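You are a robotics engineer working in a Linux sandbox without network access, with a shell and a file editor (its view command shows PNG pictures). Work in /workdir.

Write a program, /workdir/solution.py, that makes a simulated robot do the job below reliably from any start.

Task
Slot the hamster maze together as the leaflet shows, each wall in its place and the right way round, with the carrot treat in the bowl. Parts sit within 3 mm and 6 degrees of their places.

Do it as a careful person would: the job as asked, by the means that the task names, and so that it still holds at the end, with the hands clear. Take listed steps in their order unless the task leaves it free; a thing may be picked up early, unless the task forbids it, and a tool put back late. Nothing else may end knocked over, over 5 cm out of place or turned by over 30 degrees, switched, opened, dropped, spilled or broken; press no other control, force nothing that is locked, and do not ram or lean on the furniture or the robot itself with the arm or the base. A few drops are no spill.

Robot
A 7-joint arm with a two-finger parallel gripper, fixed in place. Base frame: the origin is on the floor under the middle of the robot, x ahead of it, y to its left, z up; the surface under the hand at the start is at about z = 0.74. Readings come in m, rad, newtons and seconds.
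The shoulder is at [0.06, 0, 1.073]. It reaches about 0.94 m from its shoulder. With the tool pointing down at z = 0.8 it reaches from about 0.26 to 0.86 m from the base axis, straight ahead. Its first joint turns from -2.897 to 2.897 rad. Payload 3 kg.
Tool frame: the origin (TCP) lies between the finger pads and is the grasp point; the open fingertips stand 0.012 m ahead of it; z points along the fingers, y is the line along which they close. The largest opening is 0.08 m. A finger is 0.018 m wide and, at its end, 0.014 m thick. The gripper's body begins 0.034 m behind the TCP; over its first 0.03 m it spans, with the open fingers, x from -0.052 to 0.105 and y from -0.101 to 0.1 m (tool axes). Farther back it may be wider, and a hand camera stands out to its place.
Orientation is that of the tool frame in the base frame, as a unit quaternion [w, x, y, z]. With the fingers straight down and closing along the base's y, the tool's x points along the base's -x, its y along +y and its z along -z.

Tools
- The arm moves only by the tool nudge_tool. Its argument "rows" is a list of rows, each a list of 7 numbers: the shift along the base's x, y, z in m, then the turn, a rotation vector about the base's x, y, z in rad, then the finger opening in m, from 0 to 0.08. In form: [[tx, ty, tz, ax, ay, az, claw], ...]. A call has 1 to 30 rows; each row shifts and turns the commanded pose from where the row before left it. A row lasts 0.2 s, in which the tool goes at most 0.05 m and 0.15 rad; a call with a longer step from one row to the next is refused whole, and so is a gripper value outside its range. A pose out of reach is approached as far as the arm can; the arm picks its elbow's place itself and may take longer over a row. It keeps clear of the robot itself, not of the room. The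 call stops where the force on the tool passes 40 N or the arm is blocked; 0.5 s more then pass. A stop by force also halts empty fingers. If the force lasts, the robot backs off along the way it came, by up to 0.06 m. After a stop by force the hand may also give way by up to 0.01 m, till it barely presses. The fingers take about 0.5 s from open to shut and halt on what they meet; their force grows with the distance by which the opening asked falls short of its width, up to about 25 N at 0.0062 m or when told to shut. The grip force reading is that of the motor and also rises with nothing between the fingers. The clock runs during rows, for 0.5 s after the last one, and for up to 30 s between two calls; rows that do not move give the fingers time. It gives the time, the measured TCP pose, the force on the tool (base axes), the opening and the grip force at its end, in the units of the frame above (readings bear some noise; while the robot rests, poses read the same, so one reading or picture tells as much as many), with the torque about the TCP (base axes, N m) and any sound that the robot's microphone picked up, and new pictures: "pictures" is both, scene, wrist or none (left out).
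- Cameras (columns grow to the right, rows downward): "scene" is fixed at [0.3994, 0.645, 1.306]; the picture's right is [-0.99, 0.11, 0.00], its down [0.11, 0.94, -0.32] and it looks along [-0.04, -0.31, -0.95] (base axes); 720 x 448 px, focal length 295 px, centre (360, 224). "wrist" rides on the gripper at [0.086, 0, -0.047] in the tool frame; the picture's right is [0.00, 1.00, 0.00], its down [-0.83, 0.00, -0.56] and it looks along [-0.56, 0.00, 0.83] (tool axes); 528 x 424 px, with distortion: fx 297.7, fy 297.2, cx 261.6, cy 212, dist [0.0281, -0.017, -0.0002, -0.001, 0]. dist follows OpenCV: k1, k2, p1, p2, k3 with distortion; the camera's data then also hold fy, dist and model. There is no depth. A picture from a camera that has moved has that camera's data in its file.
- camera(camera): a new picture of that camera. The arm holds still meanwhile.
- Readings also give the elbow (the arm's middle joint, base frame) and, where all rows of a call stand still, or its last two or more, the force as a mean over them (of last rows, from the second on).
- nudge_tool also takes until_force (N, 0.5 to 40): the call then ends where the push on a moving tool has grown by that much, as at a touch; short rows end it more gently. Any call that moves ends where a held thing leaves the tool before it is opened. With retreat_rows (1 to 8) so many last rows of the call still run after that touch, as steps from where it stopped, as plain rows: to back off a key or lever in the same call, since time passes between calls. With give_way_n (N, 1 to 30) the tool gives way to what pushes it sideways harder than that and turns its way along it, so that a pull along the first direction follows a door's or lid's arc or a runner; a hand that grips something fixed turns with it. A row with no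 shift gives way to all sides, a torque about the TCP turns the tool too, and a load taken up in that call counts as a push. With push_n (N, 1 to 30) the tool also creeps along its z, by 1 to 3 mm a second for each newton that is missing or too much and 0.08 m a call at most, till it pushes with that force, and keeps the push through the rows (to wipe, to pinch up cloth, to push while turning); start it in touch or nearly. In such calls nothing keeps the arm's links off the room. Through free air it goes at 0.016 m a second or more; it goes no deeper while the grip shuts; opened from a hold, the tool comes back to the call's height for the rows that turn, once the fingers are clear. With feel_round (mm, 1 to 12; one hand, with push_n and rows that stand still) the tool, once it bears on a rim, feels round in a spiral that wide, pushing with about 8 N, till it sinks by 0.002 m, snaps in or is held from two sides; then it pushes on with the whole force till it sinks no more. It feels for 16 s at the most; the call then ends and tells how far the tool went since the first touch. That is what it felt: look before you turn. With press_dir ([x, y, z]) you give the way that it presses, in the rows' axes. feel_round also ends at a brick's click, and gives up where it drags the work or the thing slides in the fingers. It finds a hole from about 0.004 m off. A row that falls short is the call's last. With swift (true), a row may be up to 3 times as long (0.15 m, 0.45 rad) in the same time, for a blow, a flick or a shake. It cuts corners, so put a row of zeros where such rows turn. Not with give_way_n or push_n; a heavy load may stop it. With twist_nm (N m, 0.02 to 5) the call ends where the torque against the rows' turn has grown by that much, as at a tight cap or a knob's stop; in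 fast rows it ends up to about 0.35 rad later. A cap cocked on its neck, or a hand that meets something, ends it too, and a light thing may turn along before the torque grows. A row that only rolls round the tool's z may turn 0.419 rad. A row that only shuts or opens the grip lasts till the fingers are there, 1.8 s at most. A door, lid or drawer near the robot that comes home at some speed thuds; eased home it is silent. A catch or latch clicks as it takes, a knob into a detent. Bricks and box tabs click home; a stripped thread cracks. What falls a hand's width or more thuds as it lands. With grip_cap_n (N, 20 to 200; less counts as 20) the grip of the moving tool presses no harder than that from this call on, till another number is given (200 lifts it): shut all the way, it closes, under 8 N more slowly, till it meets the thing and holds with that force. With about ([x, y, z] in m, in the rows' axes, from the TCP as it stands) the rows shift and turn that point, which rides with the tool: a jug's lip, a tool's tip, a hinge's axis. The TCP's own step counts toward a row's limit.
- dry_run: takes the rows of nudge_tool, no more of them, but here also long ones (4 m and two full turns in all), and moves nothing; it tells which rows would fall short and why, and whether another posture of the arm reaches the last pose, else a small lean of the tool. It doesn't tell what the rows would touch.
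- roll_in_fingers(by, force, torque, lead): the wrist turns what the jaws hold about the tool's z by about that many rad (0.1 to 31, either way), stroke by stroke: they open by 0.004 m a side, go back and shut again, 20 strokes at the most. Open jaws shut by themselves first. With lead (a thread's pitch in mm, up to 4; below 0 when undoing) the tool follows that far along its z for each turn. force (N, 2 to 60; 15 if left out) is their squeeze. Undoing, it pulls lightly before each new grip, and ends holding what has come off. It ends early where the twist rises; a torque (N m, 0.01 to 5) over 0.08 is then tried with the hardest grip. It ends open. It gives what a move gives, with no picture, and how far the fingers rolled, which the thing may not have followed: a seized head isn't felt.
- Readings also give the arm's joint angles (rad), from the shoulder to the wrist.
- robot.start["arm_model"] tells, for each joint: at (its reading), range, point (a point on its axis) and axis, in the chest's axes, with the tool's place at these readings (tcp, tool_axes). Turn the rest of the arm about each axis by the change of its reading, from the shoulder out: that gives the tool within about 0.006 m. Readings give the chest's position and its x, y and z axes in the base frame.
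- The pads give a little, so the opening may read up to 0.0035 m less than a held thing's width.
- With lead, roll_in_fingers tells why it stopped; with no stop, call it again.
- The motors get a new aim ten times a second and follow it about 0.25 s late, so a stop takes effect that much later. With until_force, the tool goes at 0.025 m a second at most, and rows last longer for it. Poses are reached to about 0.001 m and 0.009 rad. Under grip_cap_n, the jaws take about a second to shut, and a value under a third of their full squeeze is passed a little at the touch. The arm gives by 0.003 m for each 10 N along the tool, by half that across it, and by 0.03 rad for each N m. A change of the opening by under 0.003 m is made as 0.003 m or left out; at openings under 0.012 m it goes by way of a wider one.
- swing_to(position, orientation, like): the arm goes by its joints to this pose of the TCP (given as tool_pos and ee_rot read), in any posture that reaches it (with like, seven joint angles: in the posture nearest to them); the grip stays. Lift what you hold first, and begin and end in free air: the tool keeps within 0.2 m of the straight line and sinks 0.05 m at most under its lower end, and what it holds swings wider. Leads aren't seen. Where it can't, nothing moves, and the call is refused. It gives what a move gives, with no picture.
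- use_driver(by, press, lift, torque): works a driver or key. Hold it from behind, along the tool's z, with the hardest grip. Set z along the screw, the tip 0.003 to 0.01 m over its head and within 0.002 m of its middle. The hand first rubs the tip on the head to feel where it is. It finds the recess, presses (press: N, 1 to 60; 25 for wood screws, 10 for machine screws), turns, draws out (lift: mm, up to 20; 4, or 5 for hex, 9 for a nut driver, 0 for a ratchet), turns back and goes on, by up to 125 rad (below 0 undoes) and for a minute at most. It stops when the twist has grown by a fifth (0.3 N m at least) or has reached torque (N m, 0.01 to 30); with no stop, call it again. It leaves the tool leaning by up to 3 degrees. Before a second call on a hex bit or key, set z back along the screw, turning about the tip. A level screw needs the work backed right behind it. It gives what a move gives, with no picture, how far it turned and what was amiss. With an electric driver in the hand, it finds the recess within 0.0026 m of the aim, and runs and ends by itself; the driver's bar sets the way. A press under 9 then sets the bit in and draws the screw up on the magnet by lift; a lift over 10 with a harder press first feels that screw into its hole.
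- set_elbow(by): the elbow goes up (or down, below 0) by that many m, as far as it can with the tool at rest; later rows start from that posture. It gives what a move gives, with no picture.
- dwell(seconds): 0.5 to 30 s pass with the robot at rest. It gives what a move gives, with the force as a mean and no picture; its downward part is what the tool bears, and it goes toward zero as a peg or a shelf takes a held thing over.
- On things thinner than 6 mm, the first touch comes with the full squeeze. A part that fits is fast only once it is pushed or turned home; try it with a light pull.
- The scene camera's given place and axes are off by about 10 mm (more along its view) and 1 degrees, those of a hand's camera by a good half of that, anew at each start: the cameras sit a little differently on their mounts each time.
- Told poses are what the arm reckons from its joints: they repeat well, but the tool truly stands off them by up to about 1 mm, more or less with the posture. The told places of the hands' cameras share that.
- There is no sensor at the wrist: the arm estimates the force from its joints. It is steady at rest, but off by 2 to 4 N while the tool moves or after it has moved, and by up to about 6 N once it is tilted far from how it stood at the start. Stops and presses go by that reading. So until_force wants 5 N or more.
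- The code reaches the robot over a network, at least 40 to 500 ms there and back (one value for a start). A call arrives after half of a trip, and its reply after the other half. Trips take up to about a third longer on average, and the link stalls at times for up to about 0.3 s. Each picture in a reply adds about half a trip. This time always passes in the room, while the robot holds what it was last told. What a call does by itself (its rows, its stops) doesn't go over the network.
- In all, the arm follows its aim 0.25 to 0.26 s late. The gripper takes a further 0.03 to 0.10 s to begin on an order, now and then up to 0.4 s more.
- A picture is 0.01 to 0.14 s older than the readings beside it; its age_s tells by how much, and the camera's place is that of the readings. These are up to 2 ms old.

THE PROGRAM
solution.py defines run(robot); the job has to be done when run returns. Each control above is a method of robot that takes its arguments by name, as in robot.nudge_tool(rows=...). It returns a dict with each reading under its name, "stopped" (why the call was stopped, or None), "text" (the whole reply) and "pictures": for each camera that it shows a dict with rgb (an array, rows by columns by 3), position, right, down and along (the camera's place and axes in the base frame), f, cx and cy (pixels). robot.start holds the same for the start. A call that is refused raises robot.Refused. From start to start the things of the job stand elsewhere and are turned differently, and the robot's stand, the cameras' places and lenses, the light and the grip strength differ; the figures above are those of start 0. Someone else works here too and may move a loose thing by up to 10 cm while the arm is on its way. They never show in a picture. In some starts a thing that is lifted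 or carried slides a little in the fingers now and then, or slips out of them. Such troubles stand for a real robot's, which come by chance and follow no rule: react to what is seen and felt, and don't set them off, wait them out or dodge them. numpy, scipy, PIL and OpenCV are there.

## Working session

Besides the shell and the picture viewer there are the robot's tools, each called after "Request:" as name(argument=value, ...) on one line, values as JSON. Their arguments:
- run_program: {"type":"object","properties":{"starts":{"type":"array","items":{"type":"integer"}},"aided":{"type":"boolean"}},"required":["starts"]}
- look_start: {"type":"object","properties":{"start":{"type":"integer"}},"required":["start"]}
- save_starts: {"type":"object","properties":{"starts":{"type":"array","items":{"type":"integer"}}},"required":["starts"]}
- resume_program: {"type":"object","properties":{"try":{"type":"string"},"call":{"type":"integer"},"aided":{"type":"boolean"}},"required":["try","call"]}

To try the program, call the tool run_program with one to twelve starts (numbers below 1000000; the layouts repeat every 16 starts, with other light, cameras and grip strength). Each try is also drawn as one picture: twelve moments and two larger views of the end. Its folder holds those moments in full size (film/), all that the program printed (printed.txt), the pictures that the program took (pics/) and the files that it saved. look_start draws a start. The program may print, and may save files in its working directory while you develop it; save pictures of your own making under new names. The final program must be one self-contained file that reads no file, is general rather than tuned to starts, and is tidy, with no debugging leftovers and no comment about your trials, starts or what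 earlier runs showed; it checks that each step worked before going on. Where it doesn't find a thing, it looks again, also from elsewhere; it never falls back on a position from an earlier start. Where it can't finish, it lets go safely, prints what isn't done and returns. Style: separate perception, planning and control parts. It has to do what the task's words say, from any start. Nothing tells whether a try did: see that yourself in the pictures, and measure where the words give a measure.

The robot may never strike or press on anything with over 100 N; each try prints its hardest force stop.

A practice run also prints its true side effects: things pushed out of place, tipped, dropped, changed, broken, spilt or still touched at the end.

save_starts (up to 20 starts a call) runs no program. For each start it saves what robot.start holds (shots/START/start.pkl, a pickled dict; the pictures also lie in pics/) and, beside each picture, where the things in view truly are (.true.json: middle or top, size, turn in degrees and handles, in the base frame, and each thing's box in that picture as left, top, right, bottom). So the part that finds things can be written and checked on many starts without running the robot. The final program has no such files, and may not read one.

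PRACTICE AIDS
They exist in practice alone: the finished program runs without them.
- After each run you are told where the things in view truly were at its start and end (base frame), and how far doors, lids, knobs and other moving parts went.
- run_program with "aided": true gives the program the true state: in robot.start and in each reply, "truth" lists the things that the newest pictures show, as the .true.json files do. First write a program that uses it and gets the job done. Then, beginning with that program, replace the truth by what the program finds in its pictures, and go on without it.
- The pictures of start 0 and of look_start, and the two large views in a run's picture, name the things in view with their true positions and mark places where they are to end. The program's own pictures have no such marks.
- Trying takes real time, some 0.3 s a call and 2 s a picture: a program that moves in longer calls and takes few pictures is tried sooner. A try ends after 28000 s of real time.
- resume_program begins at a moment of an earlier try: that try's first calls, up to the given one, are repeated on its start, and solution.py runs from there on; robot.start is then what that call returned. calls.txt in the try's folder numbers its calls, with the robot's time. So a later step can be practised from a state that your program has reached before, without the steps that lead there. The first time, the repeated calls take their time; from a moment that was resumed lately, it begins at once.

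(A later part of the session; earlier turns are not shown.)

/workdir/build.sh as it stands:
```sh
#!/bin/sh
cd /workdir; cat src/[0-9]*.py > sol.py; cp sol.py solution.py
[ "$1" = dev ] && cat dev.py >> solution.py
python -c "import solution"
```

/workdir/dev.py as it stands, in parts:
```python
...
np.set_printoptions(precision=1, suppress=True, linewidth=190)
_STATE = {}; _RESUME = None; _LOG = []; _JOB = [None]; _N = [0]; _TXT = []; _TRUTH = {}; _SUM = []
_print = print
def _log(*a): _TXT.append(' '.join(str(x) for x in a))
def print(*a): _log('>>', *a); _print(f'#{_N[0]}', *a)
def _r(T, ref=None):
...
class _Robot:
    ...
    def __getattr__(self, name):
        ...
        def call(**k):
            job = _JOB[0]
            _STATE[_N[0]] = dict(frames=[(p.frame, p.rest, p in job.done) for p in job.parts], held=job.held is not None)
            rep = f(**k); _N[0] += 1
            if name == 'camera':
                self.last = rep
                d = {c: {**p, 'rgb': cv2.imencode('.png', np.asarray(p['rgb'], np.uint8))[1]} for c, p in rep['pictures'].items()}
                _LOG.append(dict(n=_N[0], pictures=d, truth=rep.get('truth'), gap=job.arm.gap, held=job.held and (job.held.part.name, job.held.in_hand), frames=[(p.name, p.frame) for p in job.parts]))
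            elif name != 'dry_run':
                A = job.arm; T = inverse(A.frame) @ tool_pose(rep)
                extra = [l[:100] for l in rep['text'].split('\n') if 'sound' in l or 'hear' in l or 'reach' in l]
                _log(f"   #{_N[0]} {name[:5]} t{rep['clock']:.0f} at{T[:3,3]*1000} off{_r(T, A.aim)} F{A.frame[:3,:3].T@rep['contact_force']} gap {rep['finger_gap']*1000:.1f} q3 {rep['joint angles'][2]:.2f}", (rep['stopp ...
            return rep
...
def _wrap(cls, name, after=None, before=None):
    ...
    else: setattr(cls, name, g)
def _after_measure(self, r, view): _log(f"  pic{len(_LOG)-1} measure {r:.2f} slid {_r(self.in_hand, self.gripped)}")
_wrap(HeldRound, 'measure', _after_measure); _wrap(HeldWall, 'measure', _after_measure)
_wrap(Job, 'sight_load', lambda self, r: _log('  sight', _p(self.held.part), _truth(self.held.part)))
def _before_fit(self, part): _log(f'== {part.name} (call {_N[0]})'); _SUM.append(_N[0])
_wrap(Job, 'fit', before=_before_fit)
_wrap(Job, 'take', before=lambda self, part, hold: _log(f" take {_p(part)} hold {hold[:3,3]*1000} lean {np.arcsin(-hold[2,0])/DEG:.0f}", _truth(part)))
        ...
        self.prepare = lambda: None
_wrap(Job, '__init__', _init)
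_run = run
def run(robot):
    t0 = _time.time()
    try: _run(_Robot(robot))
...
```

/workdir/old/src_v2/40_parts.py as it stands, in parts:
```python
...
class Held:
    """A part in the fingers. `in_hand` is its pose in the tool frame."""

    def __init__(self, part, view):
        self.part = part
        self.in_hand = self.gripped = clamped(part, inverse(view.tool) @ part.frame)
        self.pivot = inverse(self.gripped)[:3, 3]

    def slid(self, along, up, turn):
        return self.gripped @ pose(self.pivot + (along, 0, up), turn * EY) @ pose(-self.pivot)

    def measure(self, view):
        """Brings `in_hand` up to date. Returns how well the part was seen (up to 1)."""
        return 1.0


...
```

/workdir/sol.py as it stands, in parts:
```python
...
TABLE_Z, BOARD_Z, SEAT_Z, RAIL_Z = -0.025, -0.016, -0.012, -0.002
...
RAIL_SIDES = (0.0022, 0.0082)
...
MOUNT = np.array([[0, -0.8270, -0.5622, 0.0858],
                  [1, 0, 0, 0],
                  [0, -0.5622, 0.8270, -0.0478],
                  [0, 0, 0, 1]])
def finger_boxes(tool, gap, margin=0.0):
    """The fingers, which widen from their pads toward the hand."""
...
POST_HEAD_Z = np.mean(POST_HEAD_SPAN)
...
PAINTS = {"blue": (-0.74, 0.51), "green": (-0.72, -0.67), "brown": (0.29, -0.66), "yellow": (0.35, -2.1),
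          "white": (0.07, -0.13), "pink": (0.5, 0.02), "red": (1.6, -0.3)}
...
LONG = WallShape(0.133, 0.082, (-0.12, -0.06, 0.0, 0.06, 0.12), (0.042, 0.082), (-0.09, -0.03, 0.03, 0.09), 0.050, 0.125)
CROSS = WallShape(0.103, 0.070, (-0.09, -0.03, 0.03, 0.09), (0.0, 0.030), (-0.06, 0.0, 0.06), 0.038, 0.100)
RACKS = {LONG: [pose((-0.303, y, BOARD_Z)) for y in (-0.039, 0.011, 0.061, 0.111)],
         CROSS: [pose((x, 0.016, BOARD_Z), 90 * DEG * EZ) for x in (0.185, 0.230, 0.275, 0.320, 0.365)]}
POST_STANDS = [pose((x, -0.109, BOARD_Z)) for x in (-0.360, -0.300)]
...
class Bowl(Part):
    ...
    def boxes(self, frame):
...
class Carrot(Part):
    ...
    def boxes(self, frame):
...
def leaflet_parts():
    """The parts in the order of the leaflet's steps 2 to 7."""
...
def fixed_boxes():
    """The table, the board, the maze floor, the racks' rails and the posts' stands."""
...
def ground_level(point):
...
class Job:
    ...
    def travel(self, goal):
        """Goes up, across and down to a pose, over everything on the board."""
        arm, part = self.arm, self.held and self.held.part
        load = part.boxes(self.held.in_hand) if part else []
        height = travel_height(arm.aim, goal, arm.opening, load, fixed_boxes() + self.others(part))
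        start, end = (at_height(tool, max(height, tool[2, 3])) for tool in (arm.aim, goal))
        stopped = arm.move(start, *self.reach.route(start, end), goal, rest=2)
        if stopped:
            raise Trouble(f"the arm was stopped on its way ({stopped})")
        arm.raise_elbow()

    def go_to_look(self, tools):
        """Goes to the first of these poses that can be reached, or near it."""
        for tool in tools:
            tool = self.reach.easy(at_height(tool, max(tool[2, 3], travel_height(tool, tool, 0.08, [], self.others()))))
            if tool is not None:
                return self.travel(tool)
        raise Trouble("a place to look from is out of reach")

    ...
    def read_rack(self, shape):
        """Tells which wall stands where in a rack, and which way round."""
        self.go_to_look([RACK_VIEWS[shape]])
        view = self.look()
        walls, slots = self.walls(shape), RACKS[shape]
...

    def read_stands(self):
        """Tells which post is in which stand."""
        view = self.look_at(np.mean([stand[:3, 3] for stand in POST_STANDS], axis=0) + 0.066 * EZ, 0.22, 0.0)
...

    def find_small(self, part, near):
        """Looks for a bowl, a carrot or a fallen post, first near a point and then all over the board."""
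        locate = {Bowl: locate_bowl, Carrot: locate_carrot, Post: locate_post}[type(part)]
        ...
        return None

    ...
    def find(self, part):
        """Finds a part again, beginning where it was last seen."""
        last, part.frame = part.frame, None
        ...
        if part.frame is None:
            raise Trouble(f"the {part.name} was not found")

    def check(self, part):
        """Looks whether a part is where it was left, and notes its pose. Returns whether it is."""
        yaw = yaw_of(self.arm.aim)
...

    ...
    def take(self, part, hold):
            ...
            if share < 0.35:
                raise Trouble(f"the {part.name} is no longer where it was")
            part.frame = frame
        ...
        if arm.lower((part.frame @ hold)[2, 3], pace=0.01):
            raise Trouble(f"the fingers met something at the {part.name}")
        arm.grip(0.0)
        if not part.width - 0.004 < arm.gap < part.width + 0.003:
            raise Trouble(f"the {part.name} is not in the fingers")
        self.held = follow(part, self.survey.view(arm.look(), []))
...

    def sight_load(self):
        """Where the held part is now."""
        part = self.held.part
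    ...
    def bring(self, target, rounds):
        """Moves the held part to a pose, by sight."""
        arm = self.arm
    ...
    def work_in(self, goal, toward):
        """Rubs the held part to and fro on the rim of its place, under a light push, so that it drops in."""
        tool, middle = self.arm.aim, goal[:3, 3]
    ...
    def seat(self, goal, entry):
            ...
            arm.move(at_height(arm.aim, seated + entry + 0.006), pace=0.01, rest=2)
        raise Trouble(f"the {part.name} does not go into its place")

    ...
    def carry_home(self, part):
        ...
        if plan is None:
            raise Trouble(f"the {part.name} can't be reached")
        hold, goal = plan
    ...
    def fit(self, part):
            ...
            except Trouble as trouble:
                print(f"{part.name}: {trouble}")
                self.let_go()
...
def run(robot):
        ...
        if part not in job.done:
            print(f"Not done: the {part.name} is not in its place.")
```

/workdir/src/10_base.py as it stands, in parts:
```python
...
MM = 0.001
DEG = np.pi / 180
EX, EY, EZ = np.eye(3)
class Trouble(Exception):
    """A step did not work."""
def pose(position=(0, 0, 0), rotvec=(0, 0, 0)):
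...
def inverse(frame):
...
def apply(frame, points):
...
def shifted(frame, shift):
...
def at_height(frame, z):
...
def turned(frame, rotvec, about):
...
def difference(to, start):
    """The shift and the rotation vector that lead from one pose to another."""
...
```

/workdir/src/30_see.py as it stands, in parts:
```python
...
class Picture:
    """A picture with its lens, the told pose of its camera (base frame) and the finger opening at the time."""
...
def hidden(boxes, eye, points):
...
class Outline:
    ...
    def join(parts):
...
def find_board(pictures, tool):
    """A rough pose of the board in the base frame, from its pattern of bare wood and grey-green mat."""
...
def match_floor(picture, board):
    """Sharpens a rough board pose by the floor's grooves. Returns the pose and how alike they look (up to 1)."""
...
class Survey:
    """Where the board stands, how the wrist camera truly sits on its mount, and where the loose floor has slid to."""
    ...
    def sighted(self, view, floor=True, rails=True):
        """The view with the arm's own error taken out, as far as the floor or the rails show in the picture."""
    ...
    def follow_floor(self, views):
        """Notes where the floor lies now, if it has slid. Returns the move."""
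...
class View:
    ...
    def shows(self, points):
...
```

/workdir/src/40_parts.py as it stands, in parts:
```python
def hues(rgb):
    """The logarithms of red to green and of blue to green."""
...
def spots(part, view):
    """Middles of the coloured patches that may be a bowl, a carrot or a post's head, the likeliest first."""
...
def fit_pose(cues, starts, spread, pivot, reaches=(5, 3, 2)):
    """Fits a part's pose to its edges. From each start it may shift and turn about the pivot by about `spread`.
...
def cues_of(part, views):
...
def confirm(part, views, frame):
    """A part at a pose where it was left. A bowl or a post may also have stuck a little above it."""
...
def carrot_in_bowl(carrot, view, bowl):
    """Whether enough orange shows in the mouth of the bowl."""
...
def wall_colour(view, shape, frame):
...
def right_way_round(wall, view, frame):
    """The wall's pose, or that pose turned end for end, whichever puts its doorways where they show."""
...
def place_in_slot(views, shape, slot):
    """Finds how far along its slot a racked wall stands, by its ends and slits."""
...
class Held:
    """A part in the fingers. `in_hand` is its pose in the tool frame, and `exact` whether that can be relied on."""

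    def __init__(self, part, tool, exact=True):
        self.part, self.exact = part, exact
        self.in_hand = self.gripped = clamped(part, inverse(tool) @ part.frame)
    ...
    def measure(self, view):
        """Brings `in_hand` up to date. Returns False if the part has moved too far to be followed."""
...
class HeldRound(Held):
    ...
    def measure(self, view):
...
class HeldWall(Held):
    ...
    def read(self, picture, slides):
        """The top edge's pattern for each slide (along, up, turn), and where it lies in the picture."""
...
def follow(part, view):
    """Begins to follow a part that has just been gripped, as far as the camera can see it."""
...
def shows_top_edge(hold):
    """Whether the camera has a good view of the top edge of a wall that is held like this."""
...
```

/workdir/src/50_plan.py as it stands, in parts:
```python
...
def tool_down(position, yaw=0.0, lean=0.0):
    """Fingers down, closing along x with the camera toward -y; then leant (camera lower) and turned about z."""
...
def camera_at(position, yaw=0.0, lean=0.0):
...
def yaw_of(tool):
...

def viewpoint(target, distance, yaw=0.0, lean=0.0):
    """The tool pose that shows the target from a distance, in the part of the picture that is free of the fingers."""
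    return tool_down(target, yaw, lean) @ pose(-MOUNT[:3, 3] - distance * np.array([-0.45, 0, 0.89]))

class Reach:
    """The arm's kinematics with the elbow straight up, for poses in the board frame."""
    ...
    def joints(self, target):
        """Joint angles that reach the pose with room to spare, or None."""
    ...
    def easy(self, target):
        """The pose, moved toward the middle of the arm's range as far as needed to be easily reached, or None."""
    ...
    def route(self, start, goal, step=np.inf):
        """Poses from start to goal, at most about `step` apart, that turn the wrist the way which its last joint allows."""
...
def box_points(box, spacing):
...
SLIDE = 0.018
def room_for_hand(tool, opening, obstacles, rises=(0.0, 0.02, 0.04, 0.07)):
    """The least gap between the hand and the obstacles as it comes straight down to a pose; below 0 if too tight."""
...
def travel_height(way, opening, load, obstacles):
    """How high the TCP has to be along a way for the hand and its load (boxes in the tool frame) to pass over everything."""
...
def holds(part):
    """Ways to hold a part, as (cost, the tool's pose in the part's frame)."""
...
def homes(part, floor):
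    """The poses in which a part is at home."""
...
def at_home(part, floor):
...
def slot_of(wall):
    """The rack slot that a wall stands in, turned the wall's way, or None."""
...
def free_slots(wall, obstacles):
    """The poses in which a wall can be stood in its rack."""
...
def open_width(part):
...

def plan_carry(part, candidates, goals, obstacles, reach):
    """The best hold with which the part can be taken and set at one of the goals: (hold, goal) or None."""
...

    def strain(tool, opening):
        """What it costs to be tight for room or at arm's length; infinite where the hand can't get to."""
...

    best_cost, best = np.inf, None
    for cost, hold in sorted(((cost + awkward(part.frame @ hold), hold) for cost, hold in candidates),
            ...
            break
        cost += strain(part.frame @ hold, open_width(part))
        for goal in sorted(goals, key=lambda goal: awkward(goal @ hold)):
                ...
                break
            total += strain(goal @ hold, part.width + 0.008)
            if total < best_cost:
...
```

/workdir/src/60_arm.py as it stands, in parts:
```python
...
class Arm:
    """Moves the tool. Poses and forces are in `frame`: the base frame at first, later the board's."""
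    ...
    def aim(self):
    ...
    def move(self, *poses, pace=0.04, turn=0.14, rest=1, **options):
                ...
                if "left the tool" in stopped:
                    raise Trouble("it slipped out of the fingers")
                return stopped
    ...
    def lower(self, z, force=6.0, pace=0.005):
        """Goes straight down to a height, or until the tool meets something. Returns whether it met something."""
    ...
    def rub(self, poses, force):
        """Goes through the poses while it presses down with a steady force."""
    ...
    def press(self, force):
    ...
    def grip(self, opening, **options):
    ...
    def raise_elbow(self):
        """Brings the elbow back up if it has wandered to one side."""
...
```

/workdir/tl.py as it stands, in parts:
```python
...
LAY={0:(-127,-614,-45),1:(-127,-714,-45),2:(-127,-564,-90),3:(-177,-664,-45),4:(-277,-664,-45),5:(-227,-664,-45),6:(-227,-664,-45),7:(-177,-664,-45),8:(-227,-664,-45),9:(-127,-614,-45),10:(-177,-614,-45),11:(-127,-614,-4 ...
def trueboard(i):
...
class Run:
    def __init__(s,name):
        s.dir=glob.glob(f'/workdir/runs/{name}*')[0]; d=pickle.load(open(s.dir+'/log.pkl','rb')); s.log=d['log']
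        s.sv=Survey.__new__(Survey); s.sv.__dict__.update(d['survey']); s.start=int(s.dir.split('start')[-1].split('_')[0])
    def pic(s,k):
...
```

```bash
cd /workdir && cat > src/70_job.py <<'EOF'
# ----------------------------------------------------------------------------------------------
# The job
# ----------------------------------------------------------------------------------------------

FLOOR_VIEWS = [viewpoint((0, -0.02, 0), 0.30, 0, -10 * DEG), viewpoint((0.11, -0.04, 0), 0.27, 0, -25 * DEG),
               viewpoint((-0.11, -0.04, 0), 0.27, 0, -25 * DEG), viewpoint((0, -0.02, 0), 0.22, 90 * DEG),
               viewpoint((0, -0.02, 0), 0.22, -45 * DEG)]
RACK_VIEWS = {LONG: camera_at((-0.303, -0.09, 0.235)), CROSS: camera_at((0.14, 0.0, 0.195), -90 * DEG)}
OVERVIEWS = {shape: [viewpoint((x, 0.01, 0), 0.40, 0, lean * DEG, swing * DEG) for lean, swing in ((-3, 16), (-22, -16))]
             for shape, x in ((LONG, -0.15), (CROSS, 0.13))}
SEARCH_PLACES = np.array([(x, y, BOARD_Z) for y in (-0.15, 0.05) for x in (-0.22, 0.17, 0.0, -0.42, 0.38)])
ATTEMPTS = 12


class Job:
    def __init__(self, robot):
        self.start = robot.start
        self.arm, self.reach = Arm(robot), Reach(robot.start)
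        self.parts, self.done = leaflet_parts(), []
        self.survey = self.held = self.before = None
        self.latest = {}
        for kind, frames in ((self.walls(LONG), RACKS[LONG]), (self.walls(CROSS), RACKS[CROSS]), (self.posts(), POST_STANDS)):
            for part, frame in zip(kind, frames):
                part.frame = frame

    def walls(self, shape):
        return [part for part in self.parts if isinstance(part, Wall) and part.shape is shape]

    def posts(self):
        return [part for part in self.parts if isinstance(part, Post)]

    def others(self, part=None):
        return [box for other in self.parts if other is not part and other.frame is not None
                for box in other.boxes(other.frame)]

    def obstacles(self, part=None):
        return fixed_boxes() + self.others(part)

    # Getting about

    def travel(self, goal):
        """Goes up, across and down to a pose, over everything on the board."""
        arm, part = self.arm, self.held and self.held.part
        load = part.boxes(self.held.in_hand) if part else []
        height = travel_height([arm.aim] + self.reach.route(arm.aim, goal, 0.015), arm.opening, load, self.obstacles(part))
        start, end = (at_height(tool, max(height, tool[2, 3])) for tool in (arm.aim, goal))
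        stopped = arm.move(start, *self.reach.route(start, end), goal, rest=2)
        if stopped:
            raise Trouble(f"the arm was stopped on its way ({stopped})")
        arm.raise_elbow()

    def go_to_look(self, tools):
        """Goes to the first of these poses that can be reached, or near it."""
        for tool in tools:
            tool = self.reach.easy(tool)
            if tool is not None:
                return self.travel(at_height(tool, max(tool[2, 3], travel_height([tool], self.arm.opening, [], self.obstacles()))))
        raise Trouble("a place to look from is out of reach")

    def look(self, part=None):
        return self.survey.sighted(self.survey.view(self.arm.look(), self.others(part)))

    def look_at(self, point, distance, yaw, part=None, swing=0.0):
        """A view of a point, with the wrist near a given yaw, from where nothing known is in the way if that can be."""
        tools = [viewpoint(point, distance, yaw + turn * DEG, lean * DEG, swing)
                 for lean in (0, -24) for turn in (0, 30, -30, 60, -60, 90, -90)]
        around = point + 0.01 * np.array([EX, -EX, EY, -EY])
        self.go_to_look(sorted(tools, key=lambda tool: hidden(self.others(part), tool @ MOUNT, around).sum()))
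        return self.look(part)

    def look_twice(self, part, distance):
        point, yaw = apply(part.frame, part.middle), yaw_of(self.arm.aim)
        return [self.look_at(point, distance, yaw, part, swing * DEG) for swing in (-20, 20)]

    def overview(self, wall):
        """Two views of a wall's rack and of the maze, each time from the same places."""
        views = []
        for tool in OVERVIEWS[wall.shape]:
            self.go_to_look([tool])
            views.append(self.survey.view(self.arm.look(), self.others(wall)))
        self.latest = {wall.shape: views}
        move = self.survey.follow_floor(views)
        for part in self.done:
            part.frame = move @ part.frame
        return [self.survey.sighted(view) for view in views]

    # Finding things

    def set_board(self, board):
        self.arm.frame = self.reach.board = board

    def find_maze_floor(self):
        arm = self.arm
        self.set_board(find_board([Picture(self.start["pictures"][name], arm.gap) for name in ("scene", "wrist")], arm.tool))
        pictures = []
        for tool in FLOOR_VIEWS:
            self.go_to_look([tool, FLOOR_VIEWS[0]])
            pictures.append(arm.look())
            if len(pictures) == 1:
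                board, likeness = match_floor(pictures[0], arm.frame)
                self.set_board(board)
        self.survey = Survey(pictures, arm.frame, self.others())
        self.set_board(self.survey.board)

    def read_rack(self, shape):
        """Tells which wall stands where in a rack, and which way round."""
        self.go_to_look([RACK_VIEWS[shape]])
        view = self.look()
        walls, slots = self.walls(shape), RACKS[shape]
        colours = np.array([wall_colour(view, shape, slot) for slot in slots])
        misfit = np.linalg.norm(np.array([PAINTS[wall.colour] for wall in walls])[:, None] - colours, axis=2)
        for wall, k in zip(walls, linear_sum_assignment(misfit)[1]):
            wall.frame = slots[k]
        for wall in walls:
            view.blockers = self.others(wall) + finger_boxes(view.tool, view.picture.gap, 0.001)
            frame, share = place_in_slot([view], shape, wall.frame)
            wall.frame = right_way_round(wall, view, frame)

    def read_stands(self):
        """Tells which post is in which stand."""
        self.go_to_look([viewpoint(np.mean([stand[:3, 3] for stand in POST_STANDS], axis=0) + 0.066 * EZ, 0.22)])
        view = self.look()
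        redness = [hues(view.colours(apply(stand, POST_HEAD_Z * EZ))[0])[0] for stand in POST_STANDS]
        for post in self.posts():
            post.frame = POST_STANDS[(np.argmax if post.colour == "red" else np.argmin)(redness)]

    def find_small(self, part, near):
        """Looks for a bowl, a carrot or a fallen post, first near a point and then all over the board."""
        locate = {Bowl: locate_bowl, Carrot: locate_carrot, Post: locate_post}[type(part)]
        for place in sorted(SEARCH_PLACES, key=lambda place: np.linalg.norm(place - near)):
            self.go_to_look([viewpoint(place, 0.3)])
            first = self.look(part)
            for spot in spots(part, first)[:3]:
                views = [first] + [self.look_at(spot, 0.18, 30 * DEG, part, swing * DEG) for swing in (-15, 15)]
                frame, share = locate(part, views, spot)
                if share > 0.4:
                    return frame
        return None

    def find_wall(self, wall, near):
        return None

    def find(self, part):
        """Finds a part again, beginning where it was last seen."""
        last, part.frame = part.frame, None
        near = SEARCH_PLACES[int(isinstance(part, Carrot))] if last is None else apply(last, part.middle)
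        part.frame = self.find_wall(part, near) if isinstance(part, Wall) else self.find_small(part, near)
        if part.frame is None:
            raise Trouble(f"the {part.name} was not found")

    def check(self, part):
        """Looks whether a part is where it was left, and notes its pose. Returns whether it is."""
        if isinstance(part, Carrot):
            bowl = self.parts[0]
            return carrot_in_bowl(part, self.look_at(part.frame[:3, 3], 0.16, yaw_of(self.arm.aim), part), bowl.frame)
        views = self.overview(part) if isinstance(part, Wall) else self.look_twice(part, 0.17)
        frame, share = confirm(part, views, part.frame)
        if share > 0.25:
            part.frame = frame
        return share > 0.25

    # Moving a part

    def take(self, part, hold):
        arm, self.latest = self.arm, {}
        arm.opening = open_width(part)
        self.travel(shifted(part.frame @ hold, 0.042 * EZ))
        if not isinstance(part, Wall):
            view = self.survey.view(arm.look(), self.others(part))
            if view.shows(box_points(part.boxes(part.frame)[-1], 0.005)).mean() > 0.8:
                frame, share = fit_pose(cues_of(part, [view]), [part.frame], (0.001, 0.001, 0.0003, 0, 0, 0), part.middle)
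                if share < 0.3:
                    raise Trouble(f"the {part.name} is no longer where it was")
                part.frame = frame
                arm.move(shifted(frame @ hold, 0.030 * EZ), rest=0)
        if arm.lower((part.frame @ hold)[2, 3], pace=0.01):
            raise Trouble(f"the fingers met something at the {part.name}")
        arm.grip(0.0)
        if not part.width / 2 < arm.gap < part.width + 0.007:
            raise Trouble(f"the {part.name} is not in the fingers")
        part.rest = part.frame
        self.held = follow(part, self.survey.view(arm.look(), []))
        arm.move(shifted(arm.aim, 0.015 * EZ), pace=0.008, rest=0)

    def sight_load(self):
        """Where the held part is now."""
        part = self.held.part
        if self.arm.gap < part.width / 2:
            raise Trouble("it slipped out of the fingers")
        view = self.survey.view(self.arm.look(), self.others(part))
        if not self.held.measure(view):
            raise Trouble("it slid in the fingers")
        frame = view.tool @ self.held.in_hand
        view.blockers += part.boxes(frame)
        over_floor = ground_level(frame[:3, 3]) == 0
        part.frame = self.survey.sighted(view, floor=over_floor, rails=not over_floor).tool @ self.held.in_hand
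        return part.frame

    def bring(self, target, rounds):
        """Moves the held part to a pose, by sight."""
        arm = self.arm
        for _ in range(rounds):
            frame = self.sight_load()
            shift, turn = difference(target, frame)
            if np.abs(shift[:2]).max() < 0.0003 and np.abs(turn).max() < 0.15 * DEG and abs(shift[2]) < 0.002:
                break
            if arm.move(shifted(turned(arm.aim, turn, frame[:3, 3]), shift), pace=0.015, rest=2, until_force=12):
                raise Trouble("it met something on its way")

    def work_in(self, goal, toward):
        """Rubs the held part to and fro on the rim of its place, under a light push, so that it drops in."""
        tool, middle = self.arm.aim, goal[:3, 3]
        steps = [(0, 1.5, 0), (0.5, -1.5, 0), (1, 0, 0.5), (1, 0, -0.5), (1, 1, 0), (1, -1, 0), (1, 0, 0)]
        if not isinstance(self.held.part, Wall):
            toward, steps = 1.5 * MM, [(0, 1.5, 0), (1, 0, 0), (0, -1.5, 0), (-1, 0, 0), (0, 1, 0), (0, 0, 0)]
        poses = [shifted(turned(tool, yaw * DEG * EZ, middle), goal[:3, :2] @ (along * toward, across * MM))
                 for along, across, yaw in steps]
        self.arm.rub(poses, 4.0)

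    def seat(self, goal, entry):
        """Sets the held part, from above, into a place that it enters by `entry`."""
        arm, part = self.arm, self.held.part
        hover, bias = shifted(goal, (entry + 0.004) * EZ), 0.0
        for offset in np.array([(0, 0), (0, 0), (0, 0.7), (0, -0.7), (1, 0), (-1, 0)]) * MM:
            self.bring(hover @ pose((offset[0] + bias, offset[1], 0)), 3)
            seated = (goal @ inverse(self.held.in_hand))[2, 3]
            if isinstance(part, Carrot):
                arm.lower(seated)
                return
            if entry < 0.02 or not arm.lower(seated + 0.008, 5.0):
                arm.lower(seated - 0.004, 5.0, pace=0.002)
            if isinstance(part, Wall):
                pitch = (inverse(goal) @ self.sight_load())[0, 2]
                if abs(pitch) > 0.5 * DEG or part.frame[2, 3] > goal[2, 3] + 0.002:
                    toward = np.sign(pitch) * (abs(pitch) > 0.4 * DEG)
                    bias += toward * 0.7 * MM
                    self.work_in(goal, toward * 0.0035)
                    pitch = (inverse(goal) @ self.sight_load())[0, 2]
                if abs(pitch) < 0.8 * DEG and part.frame[2, 3] < goal[2, 3] + 0.0025:
                    return
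            else:
                if isinstance(part, Bowl) and arm.tool[2, 3] > seated + 0.003:
                    self.work_in(goal, 0.0)
                if arm.tool[2, 3] < seated + entry / 2:
                    return
            arm.move(at_height(arm.aim, seated + entry + 0.008), pace=0.01, rest=2)
        raise Trouble(f"the {part.name} does not go into its place")

    def carry_over(self, goal, height):
        self.travel(shifted(goal, (height + SLIDE + 0.012) * EZ) @ inverse(self.held.in_hand))

    def release(self, frame):
        arm, self.held.part.frame, self.held = self.arm, frame, None
        arm.grip(arm.gap + 0.009)
        arm.move(shifted(arm.aim, 0.04 * EZ), pace=0.01, rest=0)

    def plan_home(self, part):
        candidates = [(cost, hold) for cost, hold in holds(part) if not isinstance(part, Wall) or shows_top_edge(hold)]
        return plan_carry(part, candidates, homes(part, self.survey.floor), self.obstacles(part), self.reach)

    def carry_home(self, part, hold, goal):
        self.take(part, hold)
        goal = min(homes(part, self.survey.floor),
                   key=lambda home: np.linalg.norm(difference(home @ inverse(self.held.in_hand), goal @ hold)[1]))
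        self.carry_over(goal, part.entry)
        self.seat(goal, part.entry)
        self.release(goal)

    def handy_slots(self, wall):
        """The free rack slots, first those from which a wall can be carried home."""
        def cost(slot):
            wall.frame = slot
            return (self.plan_home(wall) is None, np.linalg.norm(slot[:2, 3]))

        frame = wall.frame
        slots = sorted(free_slots(wall, self.others(wall)), key=cost)
        wall.frame = frame
        return slots

    def rack(self):
        """Stands the held wall in the rack. It is first pressed on a rail, which sets it level in the fingers."""
        arm, wall, depth = self.arm, self.held.part, RAIL_Z - BOARD_Z
        hold = inverse(self.held.in_hand)
        for slot in self.handy_slots(wall):
            if can_work_at(slot @ hold, wall.width + 0.009, self.obstacles(wall), self.reach):
                break
        else:
            raise Trouble(f"no slot can be reached with the {wall.name}")
        on_rail = slot @ pose((0, np.mean(RAIL_SIDES), depth))
        self.carry_over(on_rail, 0.02)
        arm.lower((on_rail @ hold)[2, 3] - 0.012, 6.0)
        arm.press(10.0)
        view = self.survey.view(arm.look(), [])
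        wall.frame = on_rail
        self.held = follow(wall, view)
        arm.move(shifted(arm.aim, 0.008 * EZ), pace=0.008, rest=2)
        self.seat(slot, depth)
        self.release(slot)
        frame, share = place_in_slot(self.look_twice(wall, 0.24), wall.shape, slot)
        if share < 0.3:
            raise Trouble(f"the {wall.name} does not stand in its slot")
        wall.frame = frame

    def set_down(self):
        """Lowers the held part where it is until it rests on something, and lets go."""
        arm = self.arm
        arm.lower((at_height(self.held.part.home, TABLE_Z) @ inverse(self.held.in_hand))[2, 3], 5.0)
        self.release(arm.tool @ self.held.in_hand)

    def let_go(self):
        """Frees the hand after a mishap. Returns whether the part's place is known afterwards."""
        arm, part = self.arm, self.held and self.held.part
        try:
            if part and arm.gap > part.width / 2:
                if isinstance(part, Wall):
                    self.rack()
                    return True
                self.carry_over(part.rest, part.entry)
                self.set_down()
        except Trouble as trouble:
            print(f"{part.name}: {trouble}")
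            if self.held and arm.gap > part.width / 2:
                self.set_down()
        if self.held:
            part.frame, self.held = arm.tool @ self.held.in_hand, None
        arm.grip(min(arm.gap + 0.012, 0.08))
        arm.move(at_height(arm.aim, max(arm.aim[2, 3], 0.16)))
        return False

    def advance(self, part):
        """Takes one step toward bringing a part home. Returns whether its place is known afterwards."""
        if isinstance(part, Wall) and slot_of(part) is None:
            return self.rescue(part)
        plan = self.plan_home(part)
        if plan:
            self.carry_home(part, *plan)
            return self.check(part)
        if isinstance(part, Wall):
            plan = plan_carry(part, holds(part), self.handy_slots(part)[:1], self.obstacles(part), self.reach)
        if not plan:
            raise Trouble(f"the {part.name} can't be reached")
        self.take(part, plan[0])
        self.rack()
        return True

    def fit(self, part):
        """Brings a part home, whatever happens to it on the way. Returns whether it is there."""
        if isinstance(part, Wall):
            self.before = self.latest.get(part.shape) or self.overview(part)
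        known = part.frame is not None
        for _ in range(ATTEMPTS):
            try:
                if not known:
                    self.find(part)
                if at_home(part, self.survey.floor):
                    return True
                known = self.advance(part)
            except Trouble as trouble:
                print(f"{part.name}: {trouble}")
                known = self.let_go()
                if part.frame is None:
                    break
        return False

    def prepare(self):
        self.find_maze_floor()
        for shape in (CROSS, LONG):
            self.read_rack(shape)
        self.read_stands()

    def build(self):
        self.prepare()
        for part in self.parts:
            if part not in self.done:
                if not self.fit(part):
                    break
                self.done.append(part)
        self.go_to_look(FLOOR_VIEWS)


def run(robot):
    job = Job(robot)
    try:
        job.build()
    except Trouble as trouble:
        print(trouble)
    for part in job.parts:
        if part not in job.done:
            print(f"Not done: the {part.name} is not in its place.")
EOF
python - <<'EOF'
def sub(path, old, new, count=1):
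    s=open(path).read(); assert old in s, (path, old[:60]); open(path,'w').write(s.replace(old,new,count))
sub('src/50_plan.py','''def viewpoint(target, distance, yaw=0.0, lean=0.0):
    """The tool pose that shows the target from a distance, in the part of the picture that is free of the fingers."""
    return tool_down(target, yaw, lean) @ pose(-MOUNT[:3, 3] - distance * np.array([-0.45, 0, 0.89]))''','''def viewpoint(target, distance, yaw=0.0, lean=0.0, swing=0.0):
    """The tool pose that shows the target from a distance, clear of the fingers; `swing` takes it round to one side."""
    tool = tool_down(target, yaw, lean) @ pose(-MOUNT[:3, 3] - distance * np.array([-0.45, 0, 0.89]))
    return turned(tool, swing * pose(rotvec=yaw * EZ)[:3, 1], target)''')
sub('src/50_plan.py','''def plan_carry(''','''def strain(tool, opening, obstacles, reach):
    """What it costs to be tight for room or at arm's length; infinite where the hand can't get to."""
    room = room_for_hand(tool, opening, obstacles)
    postures = [reach.joints(shifted(tool, rise * EZ)) for rise in (0, 0.13)] if room >= 0 else [None]
    if any(joints is None for joints in postures):
        return np.inf
    return 0.5 * max(0.0, 1 - room / 0.005) + 10 * max(0.0, 0.95 - postures[0][3])


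def plan_carry(''')
s=open('src/50_plan.py').read()
a=s.index('    def strain(tool, opening):'); b=s.index('    best_cost, best = np.inf, None')
s=s[:a]+s[b:]
s=s.replace('strain(part.frame @ hold, open_width(part))','strain(part.frame @ hold, open_width(part), obstacles, reach)').replace('strain(goal @ hold, part.width + 0.008)','strain(goal @ hold, part.width + 0.009, obstacles, reach)')
open('src/50_plan.py','w').write(s)
sub('src/70_job.py','if can_work_at(slot @ hold, wall.width + 0.009, self.obstacles(wall), self.reach):','if strain(slot @ hold, wall.width + 0.009, self.obstacles(wall), self.reach) < np.inf:')
sub('src/40_parts.py','''    def __init__(self, part, tool, exact=True):
        self.part, self.exact = part, exact''','''    def __init__(self, part, tool):
        self.part = part''')
sub('src/40_parts.py','''`in_hand` is its pose in the tool frame, and `exact` whether that can be relied on."""''','''`in_hand` is its pose in the tool frame."""''')
sub('dev.py','measure {r:.2f} slid','measure {self.share:.2f} {r} slid')
sub('dev.py',"_wrap(Job, '__init__', _init)","""_wrap(Job, '__init__', _init)
_wrap(Survey, 'follow_floor', lambda self, r, views: np.allclose(r, np.eye(4)) or _log(' floor moved', _r(self.floor)))
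_wrap(globals(), 'place_in_slot', lambda views, r, *a: _log(f" in slot pic{len(_LOG)-1} {r[1]:.2f} {r[0][:3,3]*1000}"))
_wrap(Job, 'rack', before=lambda self: _log(' rack'))""")
sub('dev.py',"held=job.held is not None)","held=job.held is not None, floor=job.survey and job.survey.floor, before=_BEFORE[0])")
sub('dev.py',"_STATE = {};","_BEFORE = [None]; _STATE = {};")
sub('dev.py',"frames=[(p.name, p.frame) for p in job.parts]))","frames=[(p.name, p.frame) for p in job.parts], floor=job.survey and job.survey.floor))\n                _LAST[0] = len(_LOG) - 1")
sub('dev.py',"_STATE = {};","_LAST = [0]; _STATE = {};")
sub('dev.py',"def _before_fit(self, part): _log(f'== {part.name} (call {_N[0]})'); _SUM.append(_N[0])","def _before_fit(self, part): _log(f'== {part.name} (call {_N[0]})'); _SUM.append(_N[0])\n_wrap(Job, 'overview', lambda self, r, wall: _log(f' overview pics {len(_LOG)-2} {len(_LOG)-1}'))")
sub('dev.py',"""(rep['stopped'] or '').replace('the force on the tool changed by as much as was asked; the commanded pose is now the measured one','TOUCH').replace('stopped in ','')[:50]""","""('TOUCH' if 'changed by as much' in (rep['stopped'] or '') else (rep['stopped'] or '').replace('stopped in ','')[:45])""")
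sub('tl.py',"s.sv.__dict__.update(d['survey']);","s.sv.floor=np.eye(4); s.sv.__dict__.update(d['survey']);")
EOF
cat > dev_look.py <<'EOF'
def _look_round(self, wall, near):
    self.overview(wall)
    reply = self.arm.robot.last
    c = [apply(inverse(self.arm.frame), t['centre']) for t in reply.get('truth') or [] if wall.name in t['name']]
    c = [p for p in c if all(np.linalg.norm(apply(o.frame, o.middle) - p) > .01 for o in self.parts if o.frame is not None)] or [near]
    for yaw, lean, swing in ((0, -25, 0), (0, -10, 25), (0, -10, -25), (90, 0, 0), (-90, 0, 0)):
        try:
            self.go_to_look([viewpoint(c[0], .27, yaw * DEG, lean * DEG, swing * DEG)]); self.look(wall)
        except Trouble as t: _log(t)
    _log('looked round, pics', len(_LOG) - 7, len(_LOG) - 1, c[0] * 1000)
    return None
Job.find_wall = _look_round
EOF
cat > t_plan.py <<'EOF'
from tl import *
class Rb: pass
for i in map(int,sys.argv[1:]):
    s=pickle.load(open(f'shots/{i}/start.pkl','rb')); B=trueboard(i); rb=Rb(); rb.start=s; J=Job(rb); J.set_board(B); J.survey=Rb(); J.survey.floor=np.eye(4)
    T=[t for c in('scene','wrist') for j in (i,i+16) for f in glob.glob(f'shots/{j}/pics/000_{c}.true.json') for t in json.load(open(f))['things']]
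    parts=J.parts; by=-45 if LAY[i%16][2]==-45 else -90
    for p,f in zip(parts[2:],[RACKS[LONG][k] for k in(0,2,1,3)]+[RACKS[CROSS][k] for k in (0,3,1,4,2)]+POST_STANDS[::-1]): p.frame=f
    parts[0].frame=parts[0].home; parts[1].frame=parts[1].home
    out=[]; t0=time.time(); yaw=lambda k:round(np.arctan2(-k[1,1],-k[0,1])/DEG)
    def txt(p,r):
        k=p.frame@r[0]; g=r[1]@r[0]
        return f'y{yaw(k)}>{yaw(g)} l{round(np.arcsin(-r[0][2,0])/DEG)}'+(f' o{round(r[0][0,3]*1000)} d{round((p.shape.height-r[0][2,3])*1000)}' if isinstance(p,Wall) else '')
    for p in parts[2:]:
        r=J.plan_home(p); o=p.name[:3]+':'
        if r is None:
            r=plan_carry(p,holds(p),J.handy_slots(p)[:1],J.obstacles(p),J.reach)
            if r is not None: o+='STAGE '+txt(p,r)+f' to {r[1][0,3]} '; p.frame=r[1]; r=J.plan_home(p)
        out.append(o+('NONE' if r is None else txt(p,r))); p.frame=p.home
    print(i,' | '.join(out),round(time.time()-t0,1))
EOF
./build.sh dev; python t_plan.py 0 1 2 3 4 5 10 12 13 14
```

```text
0 blu:y90>90 l0 o40 d20 | bro:y90>90 l0 o0 d20 | gre:y90>90 l0 o0 d20 | yel:y90>90 l0 o0 d20 | whi:y0>0 l0 o0 d9 | red:y0>0 l0 o0 d20 | bro:y0>0 l0 o0 d9 | bro:y0>0 l0 o0 d20 | pin:y0>0 l0 o0 d20 | red:y60>30 l0 | gre:y90>45 l0 1.1
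1 blu:y90>90 l0 o40 d20 | bro:y90>90 l0 o0 d20 | gre:y90>90 l0 o0 d20 | yel:y90>90 l0 o60 d20 | whi:y0>0 l0 o0 d9 | red:y0>0 l0 o-10 d20 | bro:y0>0 l0 o0 d9 | bro:y0>0 l0 o-50 d20 | pin:y0>0 l0 o0 d20 | red:y60>30 l0 | gre:y60>45 l0 2.5
2 blu:y90>90 l0 o40 d20 | bro:y90>90 l0 o0 d20 | gre:y90>90 l0 o0 d20 | yel:y90>90 l0 o0 d20 | whi:y0>0 l0 o0 d9 | red:y0>0 l0 o0 d20 | bro:y0>0 l0 o0 d9 | bro:y0>0 l0 o0 d20 | pin:y0>0 l0 o0 d20 | red:y60>15 l0 | gre:y90>45 l0 1.1
3 blu:y90>90 l0 o40 d20 | bro:y90>90 l0 o0 d20 | gre:y90>90 l0 o0 d20 | yel:y90>90 l0 o0 d20 | whi:y0>0 l0 o0 d9 | red:y0>0 l0 o0 d20 | bro:y0>0 l0 o0 d9 | bro:y0>0 l0 o-50 d20 | pin:y0>0 l0 o0 d20 | red:y60>15 l0 | gre:y60>45 l0 1.4
4 blu:y90>90 l0 o40 d20 | bro:y90>90 l0 o0 d20 | gre:y90>90 l0 o0 d20 | yel:y90>90 l0 o0 d20 | whi:y0>0 l0 o0 d9 | red:STAGE y0>0 l10 o-60 d20 to 0.185 y0>0 l0 o0 d9 | bro:y0>0 l0 o-10 d9 | bro:STAGE y0>0 l30 o-40 d9 to 0.185 y0>0 l0 o0 d9 | pin:y0>0 l0 o-50 d20 | red:y60>15 l0 | gre:y60>30 l0 16.4
5 blu:y90>90 l0 o40 d20 | bro:y90>90 l0 o0 d20 | gre:y90>90 l0 o0 d20 | yel:y90>90 l0 o0 d20 | whi:y0>0 l0 o0 d9 | red:y0>0 l0 o-50 d20 | bro:y0>0 l0 o0 d9 | bro:y0>0 l0 o-60 d20 | pin:y0>0 l0 o0 d20 | red:y60>15 l0 | gre:y60>45 l0 2.2
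10 blu:y90>90 l0 o40 d20 | bro:y90>90 l0 o0 d20 | gre:y90>90 l0 o0 d20 | yel:y90>90 l0 o0 d20 | whi:y0>0 l0 o0 d9 | red:y0>0 l0 o0 d20 | bro:y0>0 l0 o0 d9 | bro:y0>0 l0 o0 d20 | pin:y0>0 l0 o0 d20 | red:y60>15 l0 | gre:y60>45 l0 1.2
12 blu:y90>90 l0 o40 d20 | bro:y90>90 l0 o0 d20 | gre:y90>90 l0 o0 d20 | yel:y90>90 l0 o0 d20 | whi:y0>0 l0 o0 d9 | red:y0>0 l0 o0 d20 | bro:y0>0 l0 o0 d9 | bro:y0>0 l0 o0 d20 | pin:y0>0 l0 o0 d20 | red:y60>30 l0 | gre:y60>45 l0 1.1
13 blu:y90>90 l0 o40 d20 | bro:y90>90 l0 o0 d20 | gre:y90>90 l0 o0 d20 | yel:y90>90 l0 o0 d20 | whi:y0>0 l0 o0 d9 | red:y0>0 l0 o0 d20 | bro:y0>0 l0 o0 d9 | bro:y0>0 l0 o0 d20 | pin:y0>0 l0 o0 d20 | red:y60>30 l0 | gre:y90>45 l0 1.1
14 blu:y90>90 l0 o40 d20 | bro:y90>90 l0 o0 d20 | gre:y90>90 l0 o0 d20 | yel:y90>90 l0 o0 d20 | whi:y0>0 l0 o0 d9 | red:y0>0 l0 o0 d20 | bro:y0>0 l0 o0 d9 | bro:y0>0 l0 o-50 d20 | pin:y0>0 l0 o0 d20 | red:y60>15 l0 | gre:y60>45 l0 1.4
```

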